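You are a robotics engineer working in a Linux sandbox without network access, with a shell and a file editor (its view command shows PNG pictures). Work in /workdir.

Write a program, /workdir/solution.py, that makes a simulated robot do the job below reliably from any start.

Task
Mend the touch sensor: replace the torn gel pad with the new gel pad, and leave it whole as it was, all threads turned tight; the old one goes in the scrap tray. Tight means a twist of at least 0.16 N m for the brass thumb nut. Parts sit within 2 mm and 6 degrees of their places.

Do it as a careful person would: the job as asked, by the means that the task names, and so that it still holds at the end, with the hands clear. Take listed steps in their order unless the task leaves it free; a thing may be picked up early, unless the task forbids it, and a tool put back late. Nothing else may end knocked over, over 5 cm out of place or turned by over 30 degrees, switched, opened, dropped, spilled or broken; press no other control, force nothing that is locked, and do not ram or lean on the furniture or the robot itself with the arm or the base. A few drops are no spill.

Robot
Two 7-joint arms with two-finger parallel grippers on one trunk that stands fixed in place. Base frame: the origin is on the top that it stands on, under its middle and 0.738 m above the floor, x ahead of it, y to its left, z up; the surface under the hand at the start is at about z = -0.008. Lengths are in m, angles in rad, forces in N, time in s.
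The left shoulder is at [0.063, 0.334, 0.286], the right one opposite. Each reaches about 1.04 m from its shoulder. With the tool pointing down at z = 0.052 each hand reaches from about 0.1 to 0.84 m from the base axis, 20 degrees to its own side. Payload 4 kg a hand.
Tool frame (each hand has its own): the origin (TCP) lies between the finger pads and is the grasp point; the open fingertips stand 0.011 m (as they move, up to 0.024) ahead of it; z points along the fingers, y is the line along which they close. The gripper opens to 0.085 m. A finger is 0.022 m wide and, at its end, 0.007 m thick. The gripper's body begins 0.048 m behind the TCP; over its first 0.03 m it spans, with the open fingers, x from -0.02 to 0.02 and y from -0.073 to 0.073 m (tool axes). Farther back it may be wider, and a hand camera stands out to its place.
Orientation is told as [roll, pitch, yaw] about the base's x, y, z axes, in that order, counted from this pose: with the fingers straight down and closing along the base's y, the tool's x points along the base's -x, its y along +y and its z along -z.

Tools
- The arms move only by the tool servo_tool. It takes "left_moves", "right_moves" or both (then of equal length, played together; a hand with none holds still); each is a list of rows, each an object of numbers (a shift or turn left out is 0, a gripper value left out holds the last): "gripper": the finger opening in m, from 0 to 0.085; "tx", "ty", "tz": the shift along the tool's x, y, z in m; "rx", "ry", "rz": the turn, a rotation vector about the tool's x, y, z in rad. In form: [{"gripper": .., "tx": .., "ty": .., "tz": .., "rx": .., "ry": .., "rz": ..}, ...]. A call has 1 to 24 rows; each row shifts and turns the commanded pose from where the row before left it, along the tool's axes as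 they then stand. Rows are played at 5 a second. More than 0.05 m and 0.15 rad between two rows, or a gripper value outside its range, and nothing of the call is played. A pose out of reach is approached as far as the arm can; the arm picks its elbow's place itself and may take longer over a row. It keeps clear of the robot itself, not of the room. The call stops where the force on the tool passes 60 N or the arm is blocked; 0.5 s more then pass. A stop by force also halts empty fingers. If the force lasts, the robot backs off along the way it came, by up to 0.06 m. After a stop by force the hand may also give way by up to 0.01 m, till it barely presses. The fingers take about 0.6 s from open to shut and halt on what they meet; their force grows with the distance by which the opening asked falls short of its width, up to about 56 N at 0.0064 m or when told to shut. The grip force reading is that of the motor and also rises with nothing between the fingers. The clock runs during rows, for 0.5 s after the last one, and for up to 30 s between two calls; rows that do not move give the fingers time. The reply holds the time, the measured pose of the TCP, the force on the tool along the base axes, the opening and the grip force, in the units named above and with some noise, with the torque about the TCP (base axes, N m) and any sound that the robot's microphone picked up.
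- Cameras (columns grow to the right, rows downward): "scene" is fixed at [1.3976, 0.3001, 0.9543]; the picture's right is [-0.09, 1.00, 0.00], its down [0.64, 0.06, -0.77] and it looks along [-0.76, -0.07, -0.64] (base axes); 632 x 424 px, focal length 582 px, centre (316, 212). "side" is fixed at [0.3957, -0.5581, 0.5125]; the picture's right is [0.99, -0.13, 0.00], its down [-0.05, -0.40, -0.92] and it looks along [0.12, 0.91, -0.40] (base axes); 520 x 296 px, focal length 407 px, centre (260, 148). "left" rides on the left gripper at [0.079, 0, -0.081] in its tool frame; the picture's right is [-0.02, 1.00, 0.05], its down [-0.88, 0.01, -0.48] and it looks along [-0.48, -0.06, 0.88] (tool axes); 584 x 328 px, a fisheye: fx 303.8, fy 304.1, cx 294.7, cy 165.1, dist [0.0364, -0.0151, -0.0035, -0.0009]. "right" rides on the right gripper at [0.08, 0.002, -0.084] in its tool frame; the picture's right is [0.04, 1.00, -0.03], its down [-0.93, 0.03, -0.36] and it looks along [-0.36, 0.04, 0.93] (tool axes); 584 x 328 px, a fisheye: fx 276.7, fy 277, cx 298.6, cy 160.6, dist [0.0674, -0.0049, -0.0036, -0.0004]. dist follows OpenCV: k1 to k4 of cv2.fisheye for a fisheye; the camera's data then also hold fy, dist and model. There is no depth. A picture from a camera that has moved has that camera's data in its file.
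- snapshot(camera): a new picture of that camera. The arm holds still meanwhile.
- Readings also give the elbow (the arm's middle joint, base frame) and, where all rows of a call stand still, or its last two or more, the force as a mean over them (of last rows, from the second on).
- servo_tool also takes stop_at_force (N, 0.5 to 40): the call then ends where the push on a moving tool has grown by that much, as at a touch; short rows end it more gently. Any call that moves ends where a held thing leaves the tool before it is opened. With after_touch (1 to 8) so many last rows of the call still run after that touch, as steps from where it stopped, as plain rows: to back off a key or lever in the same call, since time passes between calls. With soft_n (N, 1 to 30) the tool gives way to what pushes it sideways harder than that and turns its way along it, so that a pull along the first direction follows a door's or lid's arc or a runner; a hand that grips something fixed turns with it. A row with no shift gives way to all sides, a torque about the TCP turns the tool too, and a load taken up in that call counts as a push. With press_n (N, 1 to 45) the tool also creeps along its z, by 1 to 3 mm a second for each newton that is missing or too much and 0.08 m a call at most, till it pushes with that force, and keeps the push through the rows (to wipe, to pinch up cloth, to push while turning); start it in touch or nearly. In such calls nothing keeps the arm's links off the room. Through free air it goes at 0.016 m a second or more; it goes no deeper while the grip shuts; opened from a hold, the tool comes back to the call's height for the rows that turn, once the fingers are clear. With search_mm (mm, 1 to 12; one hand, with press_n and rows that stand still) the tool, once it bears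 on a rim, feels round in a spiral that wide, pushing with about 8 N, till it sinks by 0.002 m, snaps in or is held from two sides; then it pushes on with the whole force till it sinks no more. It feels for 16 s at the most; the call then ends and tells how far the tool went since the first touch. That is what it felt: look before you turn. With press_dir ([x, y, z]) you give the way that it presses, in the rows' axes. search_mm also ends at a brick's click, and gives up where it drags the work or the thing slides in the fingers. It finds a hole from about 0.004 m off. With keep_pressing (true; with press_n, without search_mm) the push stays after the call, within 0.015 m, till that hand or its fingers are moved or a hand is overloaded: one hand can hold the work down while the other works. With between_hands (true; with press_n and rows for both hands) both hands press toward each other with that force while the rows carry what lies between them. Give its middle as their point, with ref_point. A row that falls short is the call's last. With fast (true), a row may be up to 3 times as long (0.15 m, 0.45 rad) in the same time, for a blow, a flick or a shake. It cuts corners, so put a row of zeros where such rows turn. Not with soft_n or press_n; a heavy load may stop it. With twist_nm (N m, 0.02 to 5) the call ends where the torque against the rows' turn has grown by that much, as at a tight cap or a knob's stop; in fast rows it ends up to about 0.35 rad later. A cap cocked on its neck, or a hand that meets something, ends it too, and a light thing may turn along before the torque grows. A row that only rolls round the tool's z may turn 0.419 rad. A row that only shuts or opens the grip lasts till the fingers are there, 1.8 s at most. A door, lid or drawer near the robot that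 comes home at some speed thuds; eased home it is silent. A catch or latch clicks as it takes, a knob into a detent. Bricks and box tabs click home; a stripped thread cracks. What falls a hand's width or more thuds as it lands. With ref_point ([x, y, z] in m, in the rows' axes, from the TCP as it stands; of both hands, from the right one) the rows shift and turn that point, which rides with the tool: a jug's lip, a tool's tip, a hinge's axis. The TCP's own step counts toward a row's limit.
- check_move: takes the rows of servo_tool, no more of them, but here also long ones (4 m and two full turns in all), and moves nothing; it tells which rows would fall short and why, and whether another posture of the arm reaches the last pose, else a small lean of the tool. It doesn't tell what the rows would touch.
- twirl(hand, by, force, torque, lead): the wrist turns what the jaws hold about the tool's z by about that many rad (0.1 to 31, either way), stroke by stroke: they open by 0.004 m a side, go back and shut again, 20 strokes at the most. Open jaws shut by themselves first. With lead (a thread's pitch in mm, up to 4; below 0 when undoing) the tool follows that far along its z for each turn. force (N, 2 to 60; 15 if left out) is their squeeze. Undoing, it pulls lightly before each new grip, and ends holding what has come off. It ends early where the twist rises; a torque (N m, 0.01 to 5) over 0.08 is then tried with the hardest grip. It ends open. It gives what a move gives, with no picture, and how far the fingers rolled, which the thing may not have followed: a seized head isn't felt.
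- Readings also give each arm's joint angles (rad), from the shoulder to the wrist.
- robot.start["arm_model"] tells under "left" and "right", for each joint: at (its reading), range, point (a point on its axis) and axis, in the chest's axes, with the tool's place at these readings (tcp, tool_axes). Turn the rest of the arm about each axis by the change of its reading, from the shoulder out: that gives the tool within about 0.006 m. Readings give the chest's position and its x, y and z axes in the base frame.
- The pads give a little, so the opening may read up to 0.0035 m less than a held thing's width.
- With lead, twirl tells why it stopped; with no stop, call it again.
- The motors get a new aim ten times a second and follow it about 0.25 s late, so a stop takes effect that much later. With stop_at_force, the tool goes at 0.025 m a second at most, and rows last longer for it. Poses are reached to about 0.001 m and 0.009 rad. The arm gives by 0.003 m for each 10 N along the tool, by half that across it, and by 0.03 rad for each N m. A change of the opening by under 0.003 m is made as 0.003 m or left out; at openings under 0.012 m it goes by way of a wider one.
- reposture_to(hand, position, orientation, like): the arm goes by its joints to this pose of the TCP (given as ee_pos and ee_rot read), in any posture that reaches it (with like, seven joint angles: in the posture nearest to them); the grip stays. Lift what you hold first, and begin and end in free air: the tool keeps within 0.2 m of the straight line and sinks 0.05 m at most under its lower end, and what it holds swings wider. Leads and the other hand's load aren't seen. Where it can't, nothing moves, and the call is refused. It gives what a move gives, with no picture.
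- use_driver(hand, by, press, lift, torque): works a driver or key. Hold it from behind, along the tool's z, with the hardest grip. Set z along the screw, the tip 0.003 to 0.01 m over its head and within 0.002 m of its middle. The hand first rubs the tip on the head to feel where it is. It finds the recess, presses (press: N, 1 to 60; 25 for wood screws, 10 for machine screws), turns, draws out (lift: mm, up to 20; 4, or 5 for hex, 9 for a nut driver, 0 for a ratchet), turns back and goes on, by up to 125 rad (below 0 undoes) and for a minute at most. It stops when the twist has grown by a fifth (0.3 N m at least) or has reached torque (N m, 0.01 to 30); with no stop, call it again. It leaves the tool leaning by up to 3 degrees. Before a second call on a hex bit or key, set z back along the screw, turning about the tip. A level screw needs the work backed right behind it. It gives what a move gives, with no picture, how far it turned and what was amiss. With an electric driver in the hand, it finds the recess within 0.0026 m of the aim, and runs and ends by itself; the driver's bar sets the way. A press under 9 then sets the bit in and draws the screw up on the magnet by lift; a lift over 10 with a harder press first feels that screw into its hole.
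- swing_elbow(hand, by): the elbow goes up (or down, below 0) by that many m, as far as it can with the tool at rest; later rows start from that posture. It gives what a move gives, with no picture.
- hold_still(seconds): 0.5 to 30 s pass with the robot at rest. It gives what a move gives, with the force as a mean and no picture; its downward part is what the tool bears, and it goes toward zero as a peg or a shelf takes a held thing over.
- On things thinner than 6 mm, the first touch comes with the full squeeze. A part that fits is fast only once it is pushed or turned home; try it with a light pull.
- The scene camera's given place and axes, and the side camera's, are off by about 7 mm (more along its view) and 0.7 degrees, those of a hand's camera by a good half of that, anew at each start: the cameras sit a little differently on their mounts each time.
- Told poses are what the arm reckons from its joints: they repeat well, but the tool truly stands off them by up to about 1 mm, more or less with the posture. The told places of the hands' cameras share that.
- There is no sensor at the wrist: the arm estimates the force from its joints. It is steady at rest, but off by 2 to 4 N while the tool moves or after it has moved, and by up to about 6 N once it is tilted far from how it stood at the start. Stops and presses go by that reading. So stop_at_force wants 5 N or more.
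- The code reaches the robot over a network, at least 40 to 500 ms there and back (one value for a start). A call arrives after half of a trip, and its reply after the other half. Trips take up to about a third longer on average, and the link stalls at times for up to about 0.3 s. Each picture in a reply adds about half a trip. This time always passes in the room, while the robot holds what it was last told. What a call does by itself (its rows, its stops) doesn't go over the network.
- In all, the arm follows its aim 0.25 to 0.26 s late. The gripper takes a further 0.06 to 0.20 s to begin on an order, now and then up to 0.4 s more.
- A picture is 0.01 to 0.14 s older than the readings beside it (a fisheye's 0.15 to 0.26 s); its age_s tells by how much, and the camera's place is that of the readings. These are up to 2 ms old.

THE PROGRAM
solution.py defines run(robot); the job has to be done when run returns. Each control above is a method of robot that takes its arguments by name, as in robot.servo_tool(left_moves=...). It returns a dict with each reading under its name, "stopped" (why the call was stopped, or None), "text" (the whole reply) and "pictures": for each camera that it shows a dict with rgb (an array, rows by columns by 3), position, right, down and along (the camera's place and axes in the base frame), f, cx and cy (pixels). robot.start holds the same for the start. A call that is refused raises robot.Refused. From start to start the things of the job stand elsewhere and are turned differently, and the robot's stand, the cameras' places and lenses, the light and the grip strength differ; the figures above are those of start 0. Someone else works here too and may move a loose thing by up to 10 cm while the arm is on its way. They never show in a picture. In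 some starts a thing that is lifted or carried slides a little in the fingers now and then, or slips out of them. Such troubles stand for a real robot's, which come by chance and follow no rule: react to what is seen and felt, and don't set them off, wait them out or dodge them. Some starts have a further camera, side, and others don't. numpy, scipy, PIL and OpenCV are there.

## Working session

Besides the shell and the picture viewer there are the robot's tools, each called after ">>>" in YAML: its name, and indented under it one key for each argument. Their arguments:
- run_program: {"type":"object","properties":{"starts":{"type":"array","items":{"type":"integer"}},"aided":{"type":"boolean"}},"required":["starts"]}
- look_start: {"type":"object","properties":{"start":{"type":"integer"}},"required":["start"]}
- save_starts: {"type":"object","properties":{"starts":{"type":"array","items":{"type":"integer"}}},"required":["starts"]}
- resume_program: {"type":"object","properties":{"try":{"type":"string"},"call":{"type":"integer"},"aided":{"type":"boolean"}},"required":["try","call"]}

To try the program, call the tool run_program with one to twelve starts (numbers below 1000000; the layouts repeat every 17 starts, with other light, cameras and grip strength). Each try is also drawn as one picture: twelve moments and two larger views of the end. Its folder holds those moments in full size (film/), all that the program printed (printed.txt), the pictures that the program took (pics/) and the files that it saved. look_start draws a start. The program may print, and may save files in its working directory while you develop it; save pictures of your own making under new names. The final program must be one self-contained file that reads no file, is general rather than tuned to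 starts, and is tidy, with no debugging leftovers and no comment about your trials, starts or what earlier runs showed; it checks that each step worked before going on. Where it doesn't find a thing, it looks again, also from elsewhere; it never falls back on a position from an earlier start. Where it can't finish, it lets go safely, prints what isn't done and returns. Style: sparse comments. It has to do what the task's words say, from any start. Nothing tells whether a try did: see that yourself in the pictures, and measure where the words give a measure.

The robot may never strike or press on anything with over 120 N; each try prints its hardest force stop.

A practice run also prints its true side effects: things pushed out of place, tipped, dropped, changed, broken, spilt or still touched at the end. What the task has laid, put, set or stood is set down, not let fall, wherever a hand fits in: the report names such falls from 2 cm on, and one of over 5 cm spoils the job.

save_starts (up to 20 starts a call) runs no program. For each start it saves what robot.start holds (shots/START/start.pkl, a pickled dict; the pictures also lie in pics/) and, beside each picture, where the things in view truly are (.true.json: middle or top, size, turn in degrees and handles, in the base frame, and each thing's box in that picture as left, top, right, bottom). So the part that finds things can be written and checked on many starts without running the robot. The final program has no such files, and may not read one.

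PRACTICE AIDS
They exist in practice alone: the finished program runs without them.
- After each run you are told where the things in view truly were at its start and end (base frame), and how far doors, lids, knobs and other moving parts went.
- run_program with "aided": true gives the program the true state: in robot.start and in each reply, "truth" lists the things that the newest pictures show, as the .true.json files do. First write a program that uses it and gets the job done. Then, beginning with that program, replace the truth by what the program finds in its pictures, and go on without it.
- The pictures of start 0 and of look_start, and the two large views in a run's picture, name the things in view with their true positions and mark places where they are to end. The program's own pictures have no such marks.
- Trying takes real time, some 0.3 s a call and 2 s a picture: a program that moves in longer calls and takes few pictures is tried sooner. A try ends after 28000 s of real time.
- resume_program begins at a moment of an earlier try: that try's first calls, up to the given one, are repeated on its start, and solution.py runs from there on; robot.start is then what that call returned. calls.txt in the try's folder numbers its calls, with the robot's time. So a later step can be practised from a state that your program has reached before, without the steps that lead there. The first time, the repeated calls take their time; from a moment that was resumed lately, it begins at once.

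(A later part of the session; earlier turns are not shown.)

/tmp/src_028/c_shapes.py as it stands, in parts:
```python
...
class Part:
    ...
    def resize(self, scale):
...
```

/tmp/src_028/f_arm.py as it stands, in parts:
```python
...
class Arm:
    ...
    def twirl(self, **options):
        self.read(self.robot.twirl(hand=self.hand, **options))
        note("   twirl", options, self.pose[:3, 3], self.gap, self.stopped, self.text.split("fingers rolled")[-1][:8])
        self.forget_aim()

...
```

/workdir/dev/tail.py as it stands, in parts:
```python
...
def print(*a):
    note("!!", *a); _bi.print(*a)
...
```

```bash
cd /workdir && sed -n 1370,1740p solution.py; ls runs/028_start186 runs/028_start186/pics | head -40
```

```text
    def __init__(self, robot):
        super().__init__(robot)
        self.failed_grasps = []

    def tool_poses(self, goals, grasp):
        """The tool's (cost, pose) for each (cost, pose) of a part in that grasp, if in reach and above the table."""
        hand = self.hand_points([grasp.pose], grasp.width + PLAY)
        poses = ((cost + self.arm.strain(goal @ grasp.pose), goal @ grasp.pose) for cost, goal in goals
                 if (hand @ goal[2, :3]).min() + goal[2, 3] > self.ground - MM)
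        return [(cost, pose) for cost, pose in poses if np.isfinite(cost)]

    def destination(self, part, goals, grasp):
        return next(self.attainable(self.tool_poses(goals, grasp), grasp.width + PLAY, part), None)

    def plan(self, part, goals):
        """A grasp that serves both where the part lies and at one of the goals, or None."""
        turns = all_round(24)[:12] if part.kind == "nut" else [0]
        alike, options = [(0, part.pose @ level((0, 0, 0), turn)) for turn in turns], []
        to_seat = any(apart(goal, part.seat) < MM for _, goal in goals)

        def tried(pose):
            return sum(apart(pose, T) < 0.012 and turn_between(pose, T) < 0.3 for T in self.failed_grasps)

        def hindrance(option):
            grasp, *ends = option
            best = (next(self.clear_poses(end, grasp.width + PLAY, part), [np.inf])[0] for end in ends)
            return sum(best) - sum(map(least_cost, ends))

        for grasp in part.grasps(to_turn=part.on_stud or part.kind == "nut" and to_seat):
            here = [(cost + 4 * tried(pose), pose) for cost, pose in self.tool_poses(alike, grasp)]
            there = here and self.tool_poses(goals, grasp)
            if there:
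                options.append((grasp.cost + least_cost(here) + least_cost(there), (grasp, here, there)))
        for _, (grasp, here, _) in itertools.islice(best_first(options, hindrance), 400):
            pose = next(self.attainable(here, grasp.width + PLAY, part), None)
            if pose is not None and self.destination(part, goals, grasp) is not None:
                part.pose = pose @ inv(grasp.pose)
                return grasp
        return None

    # ------------------------------------------------------------ goals

    def laid(self, part, spots):
        if not part.toppled:
            return spots
        tipping = 0.85 * np.arctan2(*part.size[1:])
        steady = [posture for posture in part.postures() if not tipping < tilt_of(posture) < 1.5]
        return [(cost, spot @ posture @ level((0, 0, 0), turn))
                for posture in steady for turn in all_round(2) for cost, spot in spots]

    def table_spots(self, part):
        """A toppled part that the wrist cannot right in one go is best laid with its top away from the shoulder."""
        def awkwardness(pose):
            away = (pose[:3, 3] - self.arm.shoulder)[:2]
            return 50 * tilt_of(pose) + (tilt_of(pose) > 0.8) * (40 - 3 * pose[:2, 2] @ away / norm(away))

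        return [(cost + awkwardness(pose), pose) for cost, pose in self.laid(part, self.free_spots(part))]

    def tray_spots(self, part):
        pose, size = self.tray
        return self.laid(part, [(20 * abs(x), pose @ level((x, 0, 0), yaw))
                                for x in (0, -size[0] / 6, size[0] / 6) for yaw in all_round(12)])

    def seats(self, part):
        """None for a part that lies askew: it is laid flat first."""
        return [(0 if part.small else 2.5 * turn, part.seat @ level((0, 0, 0), turn))
                for turn in all_round(12 if part.kind == "nut" else 2) if part.flat]

    def set_aside(self, part):
        return part.flat and part.pose[2, 3] < self.ground + 0.03 and apart(part.pose, self.base.pose) > 0.05

    def in_tray(self, part):
        pose, size = self.tray
        points = apply(inv(pose) @ part.pose, part.body)
        return (np.abs(points[:, :2]) < size / 2).all() and points[:, 2].min() < 0.006

    def installed(self, part):
        return part.seated and (part.fastened or part.kind not in ("nut", "hood"))

    # ------------------------------------------------------------ handling

    @property
    def carried(self):
        return self.arm.pose @ inv(self.grasp.pose)

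    def inspect(self, part, grasp):
        """Look at a part that lies flat from just above that grasp, and correct its pose."""
        if not part.flat:
            return
        gap, others = min(0.085, grasp.width + 0.03), self.solids(part)
        stations = (raised(part.pose @ grasp.pose, dz) for dz in (0.06, 0.045, 0.08, 0.03))
        above = next(self.attainable(self.in_reach(stations), gap), None)
        part.strayed = True
        if above is None:
            raise Trouble("there is no room to look at it")
        self.go(above, gap)
        view = self.arm.view()
        poses = [fit_part([view], part, part.pose, others, free=(2,) if part.on_stud else FLAT, reaches=reaches)
                 for reaches in ((3, 2, 2), (8, 5, 3, 2), (16, 10, 5, 3, 2))]
        scores = [agreement(view, part, pose, others) - 0.03 * k for k, pose in enumerate(poses)]
        pose = poses[np.argmax(scores)]
        if max(scores) < 0.65 or not self.right_one(view, part, pose):
            raise Trouble("it is not seen where it should be")
        part.pose, part.strayed = pose, False

    def holds(self, grasp):
        return self.arm.squeeze > 8 and abs(self.arm.gap - grasp.width) < 3 * MM

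    def withdrawn(self, part, pose):
        """The tool drawn off the part: straight back from the hollow hood, else upward along the finger pads."""
        return frame(-0.05 * pose[:3, 2] if part is self.hood else 0.04 * (UP - pose[2, 1] * pose[:3, 1])) @ pose

    def pick(self, part, grasp):
        arm, screwed, pose = self.arm, part.on_stud, part.pose @ grasp.pose
        if screwed:
            pose = self.over_stud(part, yaw_of(pose), 5.5 * MM)
        self.go(self.withdrawn(part, pose), grasp.width + PLAY)
        part.strayed, part.fastened = True, False
        self.failed_grasps.append(pose)
        with self.heading_for(pose):
            if arm.touch_down(pose, step=5 * MM, beyond=0) and arm.pose[2, 3] > pose[2, 3] + 2 * MM:
                raise self.bumped()
        if screwed:
            self.unscrew(part)
        arm.grip(grasp.width - BITE)
        if not self.holds(grasp):
            part.missed += [] if part.seated else [part.pose]
            raise Trouble("the fingers missed it")
        self.failed_grasps, part.missed = [], []
        in_hand = inv(grasp.pose)
        if not screwed:
            in_hand[[0, 2], 3] = (inv(arm.pose) @ part.pose)[[0, 2], 3]
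        self.held, self.grasp = part, grasp._replace(pose=inv(in_hand))

    def lift(self):
        if apart(self.arm.pose, self.base.pose) > 0.06:
            self.arm.move(raised(self.arm.aim, 0.03), step=0.01)
        elif not self.arm.pull_up(0.03, tries=4):
            raise Trouble("it is stuck")

    def carry(self, goals, hover):
        """Take the held part to above the best of the goals; gives the tool's pose at the goal."""
        pose = self.destination(self.held, goals, self.grasp)
        if pose is None:
            raise Trouble("its place is out of reach")
        self.go(raised(pose, hover))
        return pose

    def release(self, pose):
        """Let go of the part, which has come to rest with the tool near that pose."""
        part, arm, self.held = self.held, self.arm, None
        part.pose = pose @ inv(self.grasp.pose)
        part.pose[:2, 3] = self.carried[:2, 3]
        arm.grip(self.grasp.width + PLAY)
        arm.move(self.withdrawn(part, arm.aim), step=0.01)

    def set_down(self, pose):
        if not self.arm.touch_down(pose):
            raise Trouble("nothing bears it there")
        early = self.arm.pose[2, 3] - pose[2, 3] - 6.5 * MM
        if early > 0 and early > self.sag():
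            raise self.bumped()
        self.release(pose)

    def put_aside(self, part):
        self.lift()
        self.set_down(self.carry(self.table_spots(part), 0.025))

    def put_in_tray(self, part):
        self.lift()
        pose = self.carry(self.tray_spots(part), 0.04)
        if not tray_shown(self.arm.view(), *self.tray, grown(part.solids(self.carried), 0.005)):
            self.find_tray()
            pose = self.carry(self.tray_spots(part), 0.04)
        self.set_down(pose)

    def sag(self):
        """How much lower the held part is seen in the fingers than it was taken; infinite if it lies askew."""
        arm, part, others = self.arm, self.held, self.solids()
        view, start = arm.view(), self.carried
        if part.kind == "nut":
            start = start @ level((0, 0, 0), yaw_of(self.grasp.pose))
        poses = [fit_part([view], part, start, others, free=(0, 2), reaches=reaches)
                 for reaches in ((3, 2, 2), (8, 5, 3, 2), (20, 12, 6, 3, 2))]
        scores = [agreement(view, part, pose, others) - 0.04 * k for k, pose in enumerate(poses)]
        aside, _, up = (inv(start) @ poses[np.argmax(scores)])[:3, 3]
        return -up if self.holds(self.grasp) and max(scores) > 0.45 and abs(aside) < 3 * MM else np.inf

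    def put_on_seat(self, part):
        arm = self.arm
        self.lift()
        stud_top = tops(self.nuts[0].seat[None, :3, 3], self.solids())[0]
        pose = self.carry(self.seats(part), stud_top + 0.015 - part.seat[2, 3])
        if self.sag() > (3 * MM if part.small else part.proud):
            raise Trouble("it lies badly in the fingers")
        arm.snapped = False
        doubtful = part.proud - 2.2 * MM * (part.kind == "nut")
        arm.touch_down(pose, step=1.5 * MM, early=doubtful)
        before = np.inf
        while pose[2, 3] + doubtful < arm.pose[2, 3] < before - 1.5 * MM:
            before = arm.pose[2, 3]
            arm.press(12, search_mm=3)
        if arm.pose[2, 3] > pose[2, 3] + part.proud:
            raise Trouble("it did not go on")
        if part.kind == "nut":
            return self.screw_on(part, pose)
        if part is self.hood:
            self.snap_on(part)
        self.release(pose)

    def snap_on(self, hood):
        arm = self.arm
        for force in (20, 34, 45):
            arm.press(force)
            if arm.snapped:
                break
        else:
            arm.servo([{"tz": 0.5 * MM}] * 5 + [{"tz": 0.0}] * 3)
        arm.press(3)
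        hood.fastened = arm.snapped

    # ------------------------------------------------------------ the nuts

    def over_stud(self, nut, yaw, tips):
        """The tool's pose with the fingertips that high over the plate, where they pass over the gel."""
        return tool(nut.seat[:3, 3] + UP * (tips + tip_reach(nut.size[0])), yaw)

    def unscrew(self, nut):
        arm = self.arm
        for k in range(8):
            arm.twirl(by=-31.0, lead=-1.0, force=30 if k < 4 else 60)
            if "come off" in arm.stopped:
                return
            if "nothing" in arm.stopped:
                break
            if k or arm.stopped:
                # At the end of its thread the nut may want a firmer pull than the twirl gives.
                arm.grip(nut.size[0] - BITE)
                if arm.pull_up(4 * MM, tries=1):
                    return
                arm.grip(nut.size[0] + 0.01)
                arm.forget_aim(strained=True)
            arm.move(self.over_stud(nut, yaw_of(arm.pose), 5.5 * MM))
        raise Trouble("it did not come off its stud")

    def screw_on(self, nut, pose):
        arm = self.arm
        self.held, nut.pose = None, pose @ inv(self.grasp.pose)
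        for k in range(8):
            arm.twirl(by=12.5 if k else 5.0, lead=1.0, torque=TIGHT, force=30)
            nut.fastened = "twist" in arm.stopped
            if arm.stopped:
                break
            arm.move(self.over_stud(nut, yaw_of(arm.pose), 7.5 * MM))
        arm.grip(nut.size[0] + PLAY)
        arm.move(raised(arm.aim, 0.03), step=0.01)

    # ------------------------------------------------------------ the steps

    def free_hand(self):
        """Set down whatever is still held, and rise."""
        arm, part = self.arm, self.held
        if not self.table:
            return
        for _ in range(3):
            if self.held and arm.squeeze > 8:
                with suppress(Trouble):
                    return self.put_aside(part)
        if self.held and arm.squeeze > 8:
            arm.touch_down(at_height(arm.aim, self.ground), step=3 * MM, beyond=0)
            self.release(arm.pose)
        if self.held:
            pose, self.held = self.carried, None
            part.pose = level([*pose[:2, 3], self.support(part, pose)], yaw_of(pose))
        arm.grip(arm.gap + PLAY)
        arm.move(raised(arm.aim, 0.04), step=0.01)

    def fetch(self, part):
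        """Have the other arm lay the part where the main one can take it."""
        spots = self.table_spots(part)
        self.use(next(arm for arm in self.arms if arm is not self.main_arm))
        grasp = self.plan(part, spots)
        if grasp is None:
            raise Lost(f"the {part.name} cannot be grasped where it lies")
        self.pick(part, grasp)
        self.lift()
        self.set_down(self.carry(spots, 0.025))

    def bring(self, part, goals, put, done):
        """Move the part, until it has been set down and is seen to be where it belongs."""
        placed, self.barred = False, []
        for _ in range(14):
            try:
                self.use(self.main_arm)
                self.take_stock()
                if placed and done(part):
                    return
                self.arm.untangle()
                grasp, way = self.plan(part, goals(part)), put
                if grasp is None:
                    grasp, way = self.plan(part, self.table_spots(part)), self.put_aside
                if grasp is None:
                    self.fetch(part)
                    continue
                self.inspect(part, grasp)
                placed = False
                self.pick(part, grasp)
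                way(part)
                placed = True
                self.inspect(part, self.grasp)
                part.strayed |= not done(part)
            except (Trouble, self.robot.Refused) as trouble:
                print(f"{part.name}: {trouble}")
                self.free_hand()
        raise Lost(f"the {part.name} could not be brought to its place")

    def take_off(self, part):
        self.bring(part, self.table_spots, self.put_aside, self.set_aside)

    def scrap(self, part):
        self.find_tray()
        self.bring(part, self.tray_spots, self.put_in_tray, self.in_tray)
        self.find_tray()
        if not self.in_tray(part):
            part.strayed = True
            raise Trouble("the tray has been moved")

    def install(self, part):
        self.bring(part, self.seats, self.put_on_seat, self.installed)

    def steps(self):
        clamp = [*self.nuts, self.plate, self.ring]
        yield "find the sensor, the new pad and the tray", self.survey
        yield "take off the dust hood", self.take_off, self.hood
        yield "find the studs", self.measure_studs
        for part in clamp:
            yield f"take off the {part.name}", self.take_off, part
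        yield "put the torn gel pad in the scrap tray", self.scrap, self.torn
        for part in (self.new, *clamp[::-1], self.hood):
            yield f"fit the {part.name}", self.install, part

    def persist(self, name, step, *parts):
        for _ in range(3):
            try:
                return step(*parts)
            except (Trouble, self.robot.Refused) as trouble:
                print(f"Trying to {name}: {trouble}")
                self.free_hand()
        raise Lost(f"it was not possible to {name}")


def run(robot):
    job = Repair(robot)
    steps = list(job.steps())
    try:
        while steps:
            job.persist(*steps[0])
            steps.pop(0)
        print("The sensor is mended, and the torn pad is in the scrap tray.")
    except (Lost, Trouble, robot.Refused) as reason:
        print(f"Stopped: {reason}. Not done: {'; '.join(step[0] for step in steps)}.")
    try:
        job.free_hand()
        for arm in job.arms:
            arm.stow()
    except (Trouble, robot.Refused) as reason:
        print(f"The hands could not be drawn back: {reason}.")
runs/028_start186:
calls.txt
film
film.png
pics
printed.txt
solution.py

runs/028_start186/pics:
000_left.json
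000_left.png
000_right.json
000_right.png
000_scene.json
000_scene.png
000_side.json
000_side.png
009_left.json
009_left.png
014_left.json
014_left.png
020_left.json
020_left.png
024_left.json
024_left.png
029_left.json
029_left.png
034_left.json
034_left.png
039_left.json
039_left.png
052_left.json
052_left.png
057_left.json
057_left.png
062_left.json
062_left.png
067_left.json
067_left.png
076_left.json
```

```bash
cd /workdir && cat dev/calls.py dev/show.py; ls runs/028_start186/pics/*.png | xargs -n1 basename | tr '\n' ' '; ls runs/028_start186/film; head -c 1500 runs/028_start186/calls.txt
```

```text
from util import *
r=Replay(sys.argv[1])
for n in range(int(sys.argv[2]),min(len(r.calls),int(sys.argv[3])+1)):
    name,k,d=r.calls[n]; h=k.get('hand') or ('left' if 'left_moves' in k else 'right')
    kk={a:(len(b) if 'moves' in a else b) for a,b in k.items()}
    ex=[l[:200] for l in d['text'].split('\n') if not l.startswith(('left_','right_','chest','t:','left joints','right joints','every row'))]
    if name=='check_move' and not ex: continue
    print(n,name,kk,*[d.get(f'{h}_{x}') for x in ('ee_pos','ee_rot','contact_force','finger_gap','grasp_force')+(('joint angles',) if len(sys.argv)>4 else ()) if f'{h}_{x}' in d],ex if name!='snapshot' else [(t['name'],t['centre'],t['yaw'],t['tilt']) for t in d.get('truth') or [] if 'centre' in t and t['name'] not in('leaflet','scrap tray')])
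import sys; sys.path.insert(0,'/workdir/dev')
from util import *
ims=[]
for a in sys.argv[1:]:
    run,ns=a.split(':'); job,views,T=recorded(run); print(run,sorted(views)[:30])
    for n in map(int,ns.split(',')):
        m=min(views,key=lambda k:abs(k-n)); im=views[m].rgb.astype(np.uint8).copy(); cv2.putText(im,f'{run[-3:]} {m}',(4,18),0,0.6,(0,255,255),2); ims.append(im)
tile(ims,3)
000_left.png 000_right.png 000_scene.png 000_side.png 009_left.png 014_left.png 020_left.png 024_left.png 029_left.png 034_left.png 039_left.png 052_left.png 057_left.png 062_left.png 067_left.png 076_left.png 093_left.png 098_left.png 102_left.png 107_left.png 113_left.png 143_left.png 148_left.png 181_left.png 187_left.png 202_left.png 208_left.png 223_left.png 226_left.png 232_left.png 242_left.png 245_left.png 250_left.png 253_left.png 260_left.png 269_left.png 277_left.png 284_left.png 293_left.png 300_left.png 308_left.png 317_left.png 323_left.png 330_left.png 338_left.png 355_left.png 361_left.png 369_left.png 376_left.png 381_left.png 386_left.png 389_left.png 393_left.png 397_left.png 401_left.png 405_left.png 408_left.png 412_left.png 416_left.png 421_left.png 425_left.png 429_left.png 433_left.png 437_left.png 441_left.png 445_left.png 449_left.png 453_left.png 458_left.png 463_left.png 467_left.png 471_left.png 475_left.png 479_left.png 483_left.png 487_left.png 492_left.png 496_left.png 503_left.png 510_left.png 514_left.png 518_left.png 522_left.png 526_left.png 530_left.png 534_left.png 538_left.png 542_left.png 00_0s.png
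01_30s.png
02_54s.png
03_93s.png
04_119s.png
05_152s.png
06_318s.png
07_552s.png
08_748s.png
09_927s.png
10_1195s.png
11_1472s.png
1 1.5 s servo_tool
2 8.9 s reposture_to
3 9.9 s servo_tool
4 18.1 s reposture_to
5 18.3 s check_move
6 20.3 s servo_tool
7 20.5 s snapshot
8 20.7 s check_move
9 24.1 s servo_tool
10 25.6 s servo_tool
11 25.7 s snapshot
12 25.9 s check_move
13 29.5 s servo_tool
14 32.1 s servo_tool
15 33.6 s servo_tool
16 33.8 s snapshot
17 36.2 s check_move
18 39.3 s servo_tool
19 39.4 s snapshot
20 39.6 s check_move
21 43.3 s servo_tool
22 44.7 s servo_tool
23 44.9 s snapshot
24 45.1 s check_move
25 47.1 s servo_tool
26 48.6 s servo_tool
27 48.7 s snapshot
28 49.0 s check_move
29 52.7 s servo_tool
30 54.1 s servo_tool
31 54.3 s snapshot
32 55.2 s check_move
33 57.6 s servo_tool
34 59.3 s servo_tool
35 61.7 s servo_tool
36 63.3 s servo_tool
37 66.4 s servo_tool
38 67.9 s servo_tool
39 86.2 s check_move
40 88.8 s servo_tool
41 89.0 s snapshot
42 90.7 s check_move
43 93.3 s servo_tool
44 94.7 s servo_tool
45 94.8 s snapshot
46 97.4 s check_move
47 101.1 s servo_tool
48 102.7 s servo_tool
49 102.8 s snapshot
50 103.1 s check_move
51 106.8 s servo_tool
52 108.8 s servo_tool
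53 108.9 s snapshot
54 112.6 s check_move
55 112.8 s check_move
56 113.0 s check_move
57 118.1 s servo_tool
58 119.3 s swing_elbow
59 120.8 s servo_tool
60 120.9 s snapshot
61 122.8 s servo_tool
62 125.7 s servo_tool
63 127.3 s servo_tool
64 131.2 s servo_tool
65 131.7 s check_move
66 135.0 s servo_tool
67 136.4 s servo_tool
68 139.7 s servo_tool
69 143.5 s servo_tool
70 144.9 s servo_tool
71 146.6 s servo_tool
72 146.7 s chec
```

```bash
cd /workdir && cat dev/util.py | head -120; cat > dev/sheet.py <<'EOF'
import sys,cv2,numpy as np,glob,os
run=sys.argv[1]; ns=[int(x) for x in sys.argv[2].split(',')]
files=sorted(glob.glob(f'/workdir/runs/{run}/pics/*.png'))
ims=[]
for n in ns:
    f=min(files,key=lambda f:abs(int(os.path.basename(f).split('_')[0])-n)); im=cv2.resize(cv2.imread(f),(584,328)); cv2.putText(im,os.path.basename(f),(4,18),0,0.6,(0,255,255),2); ims.append(im)
while len(ims)%3: ims.append(ims[0]*0)
cv2.imwrite('/tmp/sheet.png',np.vstack([np.hstack(ims[i:i+3]) for i in range(0,len(ims),3)]))
EOF
python3 dev/sheet.py 028_start186 148,208,232,253,293,317,338,355,361,369,376,381
```

```text
import json,glob,sys,os,pickle,time
import numpy as np
from PIL import Image
np.set_printoptions(precision=4,suppress=True,linewidth=200)
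for f in sorted(glob.glob(os.environ.get('SRC','/workdir/src')+'/*.py')): exec(compile(open(f).read(),f,'exec'))
def loadpic(f):
    p=json.load(open(f[:-4]+'.json')); p['rgb']=np.array(Image.open(f).convert('RGB')); return p
def tile(ims,n,out='/tmp/a.png'):
    h=max(i.shape[0] for i in ims); w=max(i.shape[1] for i in ims)
    W=np.zeros((h*((len(ims)+n-1)//n),w*n,3),np.uint8)
    for k,i in enumerate(ims):
        if i.ndim==2: i=np.dstack([i]*3)
        W[h*(k//n):h*(k//n)+i.shape[0],w*(k%n):w*(k%n)+i.shape[1]]=np.clip(i,0,255)
    Image.fromarray(W).save(out)
def draw(view,items,zoom=2,crop=None):
    im=cv2.resize(view.rgb.astype(np.uint8),None,fx=zoom,fy=zoom,interpolation=cv2.INTER_CUBIC); allp=[]
    for part,pose,others in items:
        i,px,n=outline(view,part,pose,others); allp.append(px)
        for p in px: cv2.circle(im,tuple(np.round(((p+0.5)*zoom-0.5)*16).astype(int)),12,(255,0,255),-1,cv2.LINE_AA,4)
    if crop:
        c=(view.project(items[0][1][:3,3])*zoom).astype(int)
        x=int(np.clip(c[0]-crop//2,0,im.shape[1]-crop)); y=int(np.clip(c[1]-crop//2,0,max(0,im.shape[0]-crop))); im=im[y:y+crop,x:x+crop]
    return im
class FakeArm:
    def __init__(s,start,hand):
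        s.fix=np.eye(4); s.gap=0.085
        T=frame(start[hand+'_ee_pos'],Rotation.from_euler('xyz',start[hand+'_ee_rot']).as_rotvec())@FINGERS_DOWN
        s.mount=inv(T)@View(start['pictures'][hand]).told
    def view(s,f,gap=0.085):
        p=loadpic(f); s.pose=View(p).told@inv(s.mount); s.gap=gap; v=View(p,s); v.tool=s.pose; return v
def truth(s):
    T={}
    for f in glob.glob(f'/workdir/shots/{s%17}/pics/*.true.json'):
        for t in json.load(open(f))['things']:
            if 'centre' in t: T[t['name']]=t
    return T

QUIET=[False]
def note(*a):
    if len(a)==1 and not isinstance(a[0],str):
        if not a[0]: return
        a=a[0]
    if not QUIET[0]: print(" ".join(("%.4f"%x if isinstance(x,float) else str(x)) for x in a).replace("np.float64","").replace("array","").replace("\n"," | "))
def dump(*a): pass
class End(Exception): pass
def unpack(d):
    d=dict(d); d['pictures']={c:{**p,'rgb':cv2.imdecode(np.frombuffer(p['png'],np.uint8),1)} for c,p in d['pictures'].items()}; return d
class Replay:
    class Refused(Exception): pass
    def __init__(s,run,stop=10**9):
        s.calls=pickle.load(open(f'/workdir/runs/{run}/rec.pkl','rb')); s.start=unpack(s.calls[0][2]); s.n=0; s.stop=stop
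    def __getattr__(s,name):
        def call(**k):
            s.n+=1
            if s.n>=len(s.calls) or s.n>s.stop or s.calls[s.n][0]!=name: raise End(f'{s.n} {name}')
            return unpack(s.calls[s.n][2])
        return call
def recorded(run):
    """job (nothing done yet), {call: view}, truth"""
    r=Replay(run); job=Repair(r); views={}; T={}
    for n,(name,k,d) in enumerate(r.calls):
        for t in d.get('truth') or []:
            if 'centre' in t: T.setdefault(t['name'],t)
        if name=='snapshot' and k['camera'] in('left','right'):
            job.arm=job.arms[k['camera']=='right']; v=views[n]=View(unpack(d)['pictures'][k['camera']],job.arm); v.tool=job.arm.pose; v.gap=job.arm.gap; v.truth=[t for t in d.get('truth') or [] if 'centre' in t]
        elif 'left_ee_pos' in d:
            for a in job.arms: a.read(d)
    return job,views,T
def replay(run,stop=10**9,quiet=True):
    """re-run the present program on a recording; gives the job"""
    jobs=[]; old=Repair.__init__
    def init(s,r): old(s,r); jobs.append(s)
    Repair.__init__=init; QUIET[0]=quiet
    try: globals()['run'](Replay(run,stop))
    except End as e: print('replay ended',e)
    Repair.__init__=old; QUIET[0]=False
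    return jobs[0]
```

View /tmp/sheet.png

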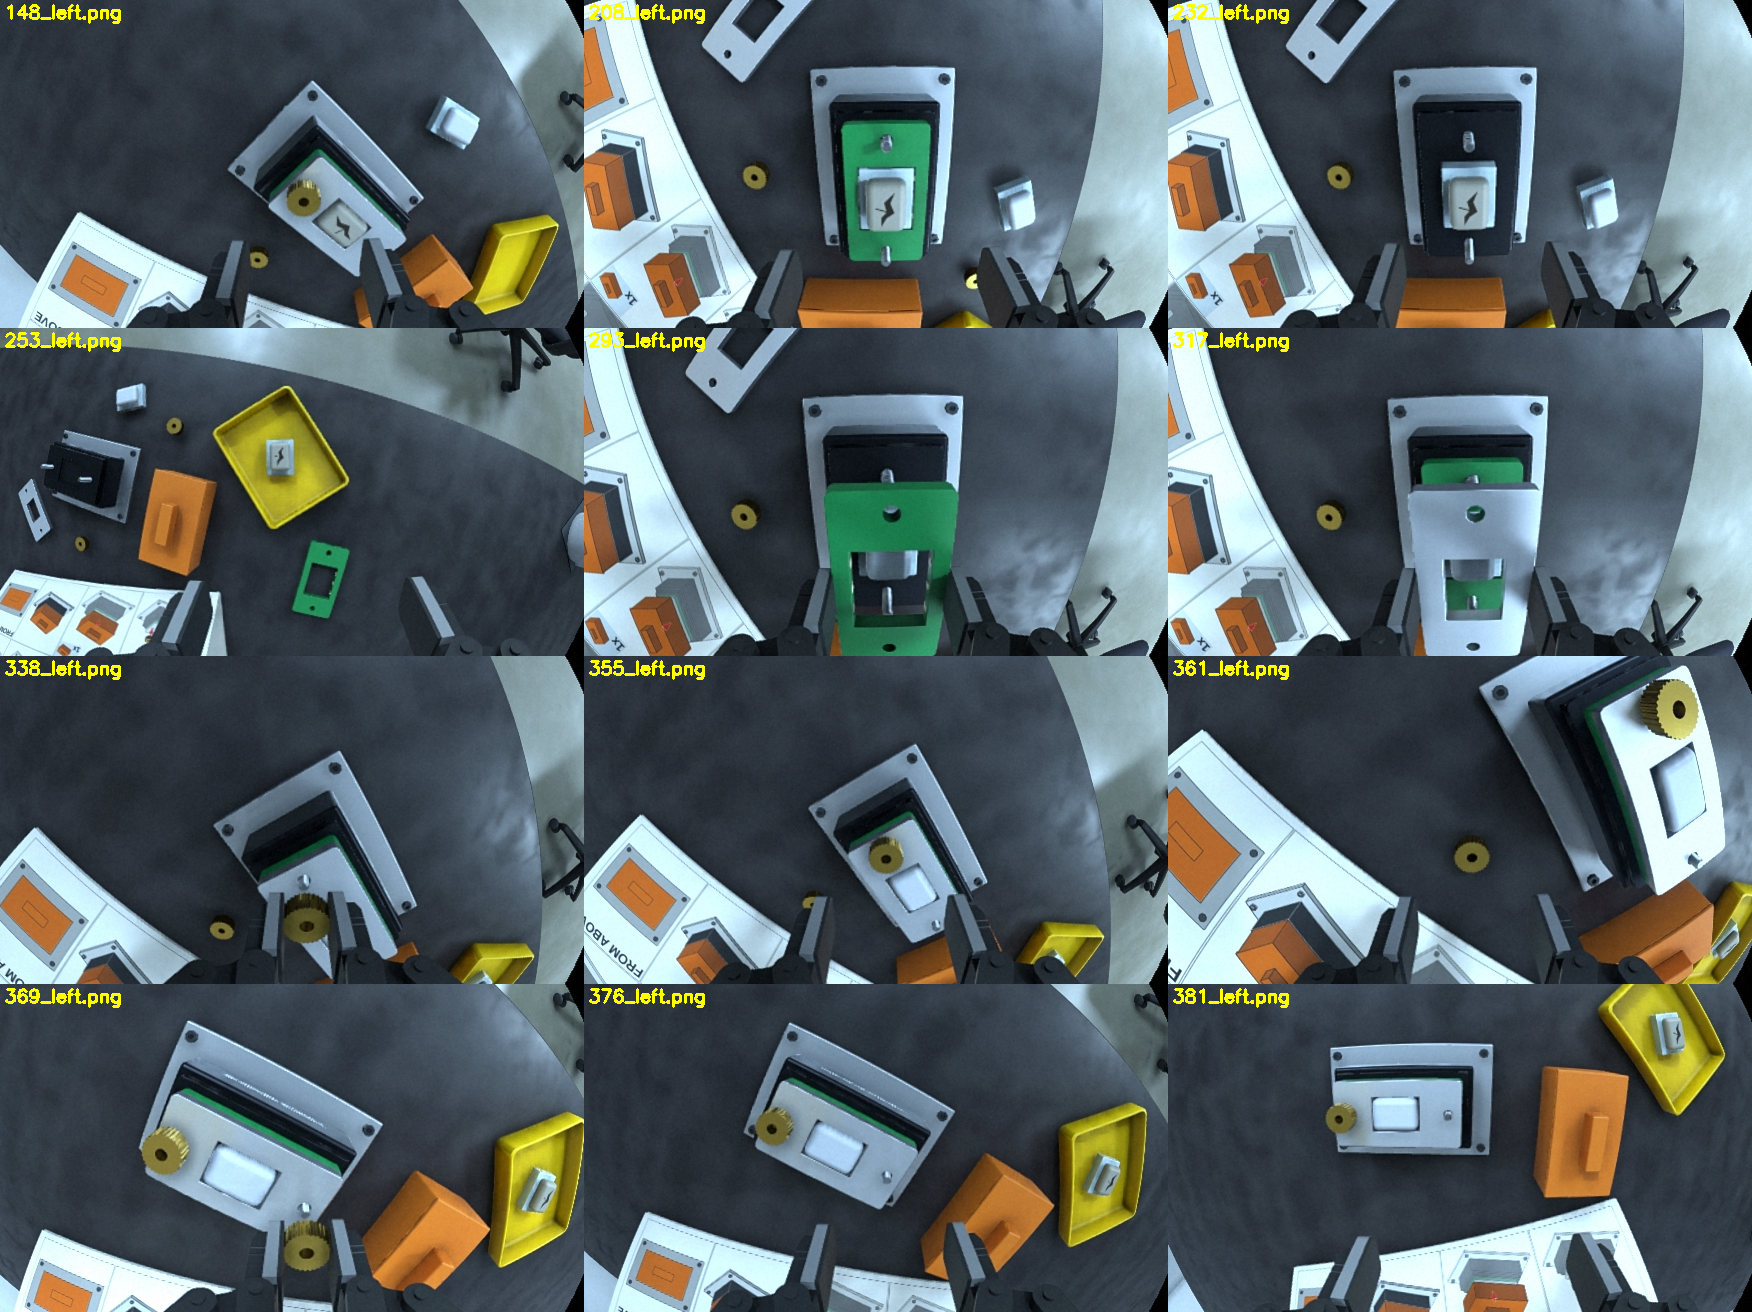

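```bash
cd /workdir && grep -n snapshot runs/028_start186/calls.txt | sed -n 38,48p; sed -n 305,345p runs/028_start186/calls.txt; cat runs/028_start186/pics/369_left.json; cat runs/028_start186/pics/338_left.json; cat dev/resume.py
```

```text
282:282 894.9 s snapshot
288:288 905.0 s snapshot
295:295 911.6 s snapshot
303:303 923.7 s snapshot
316:316 1140.1 s snapshot
322:322 1145.2 s snapshot
330:330 1157.0 s snapshot
337:337 1187.3 s snapshot
342:342 1193.8 s snapshot
346:346 1200.4 s snapshot
349:349 1205.6 s snapshot
305 948.3 s twirl
306 949.1 s servo_tool
307 1008.1 s twirl
308 1008.9 s servo_tool
309 1067.0 s twirl
310 1067.8 s servo_tool
311 1134.4 s twirl
312 1135.7 s servo_tool
313 1136.9 s servo_tool
314 1137.1 s check_move
315 1140.0 s servo_tool
316 1140.1 s snapshot
317 1140.4 s check_move
318 1140.5 s check_move
319 1140.7 s check_move
320 1143.4 s servo_tool
321 1145.0 s servo_tool
322 1145.2 s snapshot
323 1146.9 s servo_tool
324 1148.7 s servo_tool
325 1151.0 s servo_tool
326 1152.6 s servo_tool
327 1153.9 s servo_tool
328 1154.0 s check_move
329 1156.9 s servo_tool
330 1157.0 s snapshot
331 1160.0 s servo_tool
332 1182.7 s twirl
333 1184.3 s servo_tool
334 1185.6 s servo_tool
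335 1185.7 s check_move
336 1187.1 s servo_tool
337 1187.3 s snapshot
338 1188.8 s servo_tool
339 1190.3 s servo_tool
340 1190.4 s check_move
341 1193.7 s servo_tool
342 1193.8 s snapshot
343 1195.0 s check_move
344 1198.7 s servo_tool
345 1200.3 s servo_tool
{"position": [0.668, 0.253, 0.1988], "right": [-0.3455, -0.9379, -0.0323], "down": [-0.8767, 0.3102, 0.3676], "along": [-0.3348, 0.1554, -0.9294], "f": 294.4, "cx": 279.4, "cy": 163.1, "fy": 294.7, "dist": [0.0302, -0.0191, -0.0038, -0.0014], "model": "fisheye", "age_s": 0.189}{"position": [0.7259, 0.3457, 0.1991], "right": [0.1687, -0.9848, -0.0423], "down": [-0.9138, -0.1724, 0.3678], "along": [-0.3695, -0.0234, -0.9289], "f": 294.4, "cx": 279.4, "cy": 163.1, "fy": 294.7, "dist": [0.0302, -0.0191, -0.0038, -0.0014], "model": "fisheye", "age_s": 0.179}
# ---- replay a recording, then go on live
_FROM = ("/workdir/runs/022_start155/rec.pkl", 265)
class _Res:
    def __init__(s, robot):
        s.r, s.n, s.Refused = robot, 0, robot.Refused
        s.calls = _pickle.load(open(_FROM[0], "rb")); s.start = s.un(s.calls[0][2])
    def un(s, d):
        d = dict(d); d["pictures"] = {c: {**p, "rgb": cv2.imdecode(np.frombuffer(p["png"], np.uint8), 1)} for c, p in d["pictures"].items()}; return d
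    def __getattr__(s, name):
        def call(**k):
            s.n += 1
            if s.n > _FROM[1]: return getattr(s.r, name)(**k)
            assert s.calls[s.n][0] == name, (s.n, name)
            return s.un(s.calls[s.n][2])
        return call
_run2 = run
def run(robot): _run2(_Res(robot))
```

```bash
cd /workdir && cat > solution.py <<'EOF'
def run(robot):
    print(robot.start["text"])
    robot.snapshot(camera="left")
    robot.snapshot(camera="scene")
    r = robot.twirl(hand="left", by=5.0, lead=1.0, torque=0.26, force=30)
    print(r["text"])
    robot.snapshot(camera="left")
EOF
```

```text
(no output)
```

>>> resume_program:
  try: "028_start186"
  call: 331

```text
start 186: the program ran to its end; ended at 1183 s after 4 calls; force stops 0; side effects: the hand isn't clear of ts clamp; picture: runs/029_start186/film.png
truly, at the start (base frame, m): new gel pad middle [0.666, 0.185, 0.009], turned -118.0 degrees; dust hood middle [0.615, 0.3, 0.076], turned 42.0 degrees; scrap tray top [0.473, 0.06, 0.001], turned -2.0 degrees; scrap tray middle [0.473, 0.06, 0.011], turned -2.0 degrees; leaflet middle [0.403, 0.456, 0.131], turned 58.0 degrees
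truly, at the end (base frame, m): new gel pad middle [0.616, 0.3, 0.06], turned -138.0 degrees; light ring middle [0.615, 0.299, 0.056], turned 42.0 degrees; clamp plate middle [0.615, 0.3, 0.064], turned 42.0 degrees; brass thumb nut middle [0.586, 0.274, 0.081], turned 121.0 degrees; brass thumb nut middle [0.644, 0.326, 0.075], turned 32.0 degrees; dust hood middle [0.481, 0.21, 0.031], turned -48.0 degrees; torn gel pad middle [0.473, 0.061, 0.013], turned -32.0 degrees; scrap tray top [0.474, 0.06, 0.001], turned -2.0 degrees; leaflet middle [0.403, 0.456, 0.131], turned 58.0 degrees; scrap tray middle [0.474, 0.06, 0.011], turned -2.0 degrees
t: 1160.0
left_ee_pos: [0.5868, 0.2742, 0.1001]
left_ee_rot: [0.005, 0.0, 2.822]
left_contact_force: [-0.4, 1.7, -1.0]
left_moment: [-0.26, -0.02, -0.05]
left_finger_gap: 0.0208
left_grasp_force: 61.1
left_joint angles: [0.066, 0.73, -0.058, 1.492, 0.042, 0.922, 0.185]
left_elbow: [0.3399, 0.3172, 0.6001]
right_ee_pos: [0.3872, 0.034, 0.7876]
right_ee_rot: [-0.007, 1.203, -2.308]
right_contact_force: [1.4, -0.8, -1.6]
right_moment: [0.34, -0.08, 0.5]
right_finger_gap: 0.0853
right_grasp_force: 0.0
right_joint angles: [0.787, -0.108, -0.031, 1.009, -0.026, 1.038, 0.016]
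right_elbow: [0.0318, -0.3662, 0.7039]
left joints allow a turn about the tool's z of: [3.665, -4.014]
chest position: [0.0002, 0.0, 0.2859]
chest axes: [[1.0, 0.0, 0.0], [0.0, 1.0, 0.0], [0.0, 0.0, 1.0]]
stopped in row 11 (left hand): the force on the tool changed by as much as was asked; the commanded pose now lies on the row's line, as far along as the tool got
t: 1182.5
left_ee_pos: [0.5871, 0.2727, 0.1029]
left_ee_rot: [-0.002, -0.001, 0.962]
left_contact_force: [0.4, -0.1, 0.6]
left_mean force: [0.32, -0.19, 0.28]
left_moment: [0.02, 0.06, -0.14]
left_finger_gap: 0.0307
left_grasp_force: 0.2
left_joint angles: [-0.199, 0.798, -0.539, 1.478, 0.456, 0.99, 1.721]
left_elbow: [0.352, 0.3951, 0.5822]
right_ee_pos: [0.3872, 0.0339, 0.7876]
right_ee_rot: [-0.007, 1.203, -2.308]
right_contact_force: [1.4, -1.0, -1.7]
right_mean force: [1.48, -0.87, -1.62]
right_moment: [0.36, -0.1, 0.53]
right_finger_gap: 0.0853
right_grasp_force: 0.0
right_joint angles: [0.787, -0.108, -0.031, 1.009, -0.026, 1.038, 0.016]
right_elbow: [0.0318, -0.3662, 0.7039]
chest position: [0.0002, 0.0, 0.2859]
chest axes: [[1.0, 0.0, 0.0], [0.0, 1.0, 0.0], [0.0, 0.0, 1.0]]
fingers rolled: 4.992
strokes: 3
```

```bash
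cd /workdir && cat > solution.py <<'EOF'
def run(robot):
    print(robot.start["text"])
    robot.snapshot(camera="left")
    robot.snapshot(camera="scene")
    robot.snapshot(camera="side")
EOF
python3 - <<'EOF'
import glob
print(sorted(glob.glob('/workdir/runs/029_start186/pics/*.png')))
EOF
```

```text
['/workdir/runs/029_start186/pics/372_left.png', '/workdir/runs/029_start186/pics/373_scene.png', '/workdir/runs/029_start186/pics/375_left.png']
```

>>> resume_program:
  try: "028_start186"
  call: 332

```text
start 186: the program ran to its end; ended at 1183 s after 3 calls; force stops 0; side effects: ts nut1 on the floor; the hand isn't clear of ts clamp; picture: runs/030_start186/film.png
truly, at the start (base frame, m): new gel pad middle [0.666, 0.185, 0.009], turned -118.0 degrees; dust hood middle [0.615, 0.3, 0.076], turned 42.0 degrees; scrap tray top [0.473, 0.06, 0.001], turned -2.0 degrees; scrap tray middle [0.473, 0.06, 0.011], turned -2.0 degrees; leaflet middle [0.403, 0.456, 0.131], turned 58.0 degrees
truly, at the end (base frame, m): new gel pad middle [0.616, 0.3, 0.06], turned -138.0 degrees; light ring middle [0.615, 0.299, 0.056], turned 42.0 degrees; clamp plate middle [0.615, 0.3, 0.064], turned 42.0 degrees; brass thumb nut middle [0.644, 0.326, 0.075], turned 32.0 degrees; dust hood middle [0.481, 0.21, 0.031], turned -48.0 degrees; torn gel pad middle [0.473, 0.061, 0.013], turned -32.0 degrees; scrap tray top [0.474, 0.06, 0.001], turned -2.0 degrees; leaflet middle [0.403, 0.456, 0.131], turned 58.0 degrees; scrap tray middle [0.474, 0.06, 0.011], turned -2.0 degrees
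t: 1182.7
left_ee_pos: [0.5868, 0.273, 0.0999]
left_ee_rot: [-0.003, -0.004, 2.829]
left_contact_force: [1.9, 1.1, 1.1]
left_mean force: [1.93, 1.04, 1.07]
left_moment: [-0.22, 0.17, -0.12]
left_finger_gap: 0.0
left_grasp_force: 50.5
left_joint angles: [0.079, 0.731, -0.049, 1.491, 0.045, 0.923, 0.169]
left_elbow: [0.3401, 0.3131, 0.599]
right_ee_pos: [0.3871, 0.034, 0.7874]
right_ee_rot: [-0.007, 1.203, -2.307]
right_contact_force: [1.5, -0.8, -1.7]
right_mean force: [1.49, -0.88, -1.62]
right_moment: [0.32, -0.09, 0.51]
right_finger_gap: 0.0853
right_grasp_force: 0.1
right_joint angles: [0.787, -0.108, -0.031, 1.009, -0.026, 1.038, 0.016]
right_elbow: [0.032, -0.3659, 0.7039]
chest position: [0.0002, 0.0, 0.2859]
chest axes: [[1.0, 0.0, 0.0], [0.0, 1.0, 0.0], [0.0, 0.0, 1.0]]
heard: thud, thud, thud
fingers rolled: 3.142
strokes: 2
stopped: the grip shut on nothing
```

```bash
cd /workdir && python3 - <<'EOF'
import cv2,numpy as np,glob
fs=['runs/028_start186/pics/369_left.png','runs/029_start186/pics/372_left.png','runs/029_start186/pics/375_left.png',sorted(glob.glob('runs/030_start186/pics/*left.png'))[0]]
ims=[cv2.resize(cv2.imread(f)[150:328,200:420],None,fx=4,fy=4,interpolation=cv2.INTER_CUBIC) for f in fs]
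cv2.imwrite('/tmp/a.png',np.vstack([np.hstack(ims[:2]),np.hstack(ims[2:])]))
EOF
cat > dev/t30.py <<'EOF'
from util import *
# all first screw-on twirls in recorded dev runs
for f in sorted(glob.glob('/workdir/runs/0[12]*/rec.pkl')):
    run=f.split('/')[-2]
    if int(run[:3])<16: continue
    try: calls=pickle.load(open(f,'rb'))
    except Exception: continue
    for n,(name,k,d) in enumerate(calls):
        if name=='twirl' and k.get('by')==5.0:
            h=k['hand']; p=calls[n-1][2]; nx=[c for c in calls[n:n+16] if c[0]=='twirl' and c[1]['by']>0]
            if f'{h}_ee_pos' not in p: continue
            print(run,n,'press' if 'press_n' in calls[n-1][1] else 'touch',p[f'{h}_contact_force'],np.round((np.array(d[f'{h}_ee_pos'])-p[f'{h}_ee_pos'])*1000,1),d['stopped'],[l for l in d['text'].split('\n') if l.startswith(('heard','strokes'))])
EOF
cd dev && python3 t30.py > /tmp/t30.txt; wc -l /tmp/t30.txt; grep -vc None /tmp/t30.txt; grep -v None /tmp/t30.txt; tail -50 /tmp/t30.txt
```

```text
81 /tmp/t30.txt
1
019_start138 328 touch [-0.6, 0.6, -2.2] [ 0.2  1.7 -2.7] the grip shut on nothing ['strokes: 2']
018_start141 381 press [0.3, 1.6, 1.7] [-0.5  0.8 -1. ] None ['strokes: 3']
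018_start142 275 touch [0.6, 0.7, -0.8] [ 0.3  0.2 -0.8] None ['strokes: 3']
018_start142 300 touch [0.7, 1.2, -0.1] [ 0.5 -0.4 -1.8] None ['strokes: 3']
018_start143 288 press [-0.5, 0.4, 1.9] [ 0.7  0.  -1.1] None ['strokes: 3']
018_start143 318 press [-0.4, 0.1, -0.2] [ 0.6  1.  -1. ] None ['strokes: 3']
019_start138 300 touch [-0.6, -1.9, -1.5] [ 0.6 -0.7 -1.1] None ['strokes: 3']
019_start138 328 touch [-0.6, 0.6, -2.2] [ 0.2  1.7 -2.7] the grip shut on nothing ['strokes: 2']
019_start138 391 touch [-0.9, 0.3, -0.2] [ 0.5 -1.  -0.8] None ['strokes: 3']
019_start139 318 touch [0.3, -1.1, -0.4] [ 1.   0.6 -0.4] None ['strokes: 3']
019_start139 347 touch [-3.1, 0.5, -1.2] [ 0.3  0.1 -0.6] None ['strokes: 3']
019_start144 307 touch [-0.8, 0.1, 0.9] [ 0.8  1.3 -0.7] None ['strokes: 3']
019_start144 338 touch [3.1, -0.3, 0.7] [-0.1  0.2 -1.2] None ['strokes: 3']
019_start145 304 press [-1.8, -1.6, 8.9] [ 0.6 -0.1 -0.9] None ['strokes: 3']
019_start145 333 press [-4.5, -1.6, 8.7] [ 0.7  0.4 -1.1] None ['strokes: 3']
019_start147 308 touch [1.6, -2.0, -0.5] [ 1.2  0.3 -0.9] None ['strokes: 3']
019_start147 363 touch [0.5, -1.7, 1.2] [ 1.5  0.  -1.2] None ['strokes: 3']
019_start148 308 touch [-0.7, -0.3, 1.3] [ 0.7  0.5 -0.6] None ['strokes: 3']
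019_start148 337 press [-0.6, -1.4, 0.3] [ 1.3 -0.5 -1.5] None ['strokes: 3']
019_start149 302 touch [-1.7, -0.1, 0.8] [ 0.7  0.7 -0.7] None ['strokes: 3']
019_start149 330 touch [0.0, -0.2, 0.4] [ 0.2 -0.5 -0.9] None ['strokes: 3']
019_start150 306 touch [-0.1, -0.7, 1.7] [ 0.   0.  -0.7] None ['strokes: 3']
019_start150 334 touch [-0.8, -0.8, 2.2] [-0.4  0.2 -0.5] None ['strokes: 3']
019_start151 319 press [0.6, 0.6, -0.7] [-0.1 -0.1 -1.2] None ['strokes: 3']
019_start151 350 press [-5.9, -0.4, 6.2] [ 0.6  0.7 -0.9] None ['strokes: 3']
019_start152 310 touch [0.7, -1.9, 1.0] [ 0.5 -0.3 -0.2] None ['strokes: 3']
019_start152 337 touch [2.8, -0.3, -0.5] [-0.8  0.4 -1.2] None ['strokes: 3']
022_start153 336 press [0.2, -1.2, 0.0] [ 0.2 -0.3 -0.6] None ['strokes: 3']
022_start153 368 touch [-0.4, -0.4, -0.6] [ 0.3 -0.3 -0.9] None ['strokes: 3']
022_start154 295 touch [-0.9, 2.1, -0.2] [ 0.2  0.4 -0.7] None ['strokes: 3']
022_start154 322 touch [-0.6, 0.8, -0.1] [-0.1 -0.2 -0.8] None ['strokes: 3']
022_start156 296 touch [-0.2, -0.3, 0.8] [ 0.6  0.6 -0.5] None ['strokes: 3']
022_start156 324 touch [-1.1, -0.9, 0.6] [ 1.2 -0.6 -1. ] None ['strokes: 3']
022_start157 304 touch [0.1, 1.1, 1.5] [ 1.4  0.3 -0.5] None ['strokes: 3']
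022_start157 334 touch [0.2, 0.6, 0.9] [ 0.5  0.3 -1. ] None ['strokes: 3']
022_start158 332 press [1.5, -1.0, 2.4] [ 0.8  0.3 -0.6] None ['strokes: 3']
022_start158 364 press [3.2, 0.6, 2.0] [ 0.7  0.9 -1.2] None ['strokes: 3']
022_start159 288 touch [2.0, -0.5, -0.9] [ 0.5  0.2 -0.5] None ['strokes: 3']
022_start159 315 touch [3.5, 0.0, 1.7] [ 0.7 -0.6 -1.1] None ['strokes: 3']
022_start160 332 press [1.9, -10.7, 8.5] [ 2.7  1.1 -1.5] None ['strokes: 3']
022_start160 363 press [-2.9, -2.3, 1.6] [ 0.3  0.2 -1. ] None ['strokes: 3']
022_start165 333 touch [-0.9, 0.6, 0.1] [ 0.7  0.  -1. ] None ['strokes: 3']
022_start165 360 touch [0.0, -0.9, 0.4] [ 0.2 -0.4 -1.2] None ['strokes: 3']
022_start167 326 touch [1.7, 2.5, 2.4] [-0.2 -0.5 -1.2] None ['strokes: 3']
022_start167 354 touch [0.2, 1.1, 3.7] [ 0.2  0.5 -0.6] None ['strokes: 3']
022_start168 345 press [-3.3, 0.6, 10.3] [-0.3  0.7 -1.2] None ['strokes: 3']
022_start168 376 press [-13.2, -0.2, 6.2] [ 0.1 -1.  -0.1] None ['strokes: 3']
022_start169 359 press [-0.2, 0.9, -0.8] [ 0.7  2.  -1.7] None ['strokes: 3']
022_start169 387 touch [-1.3, 1.2, 0.7] [ 1.   0.8 -0.7] None ['strokes: 3']
025_start155 467 touch [-0.5, -0.3, 0.0] [-0.2 -0.3 -1.2] None ['strokes: 3']
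025_start155 495 touch [0.1, -0.2, 0.7] [ 0.  -0.3 -0.6] None ['strokes: 3']
```

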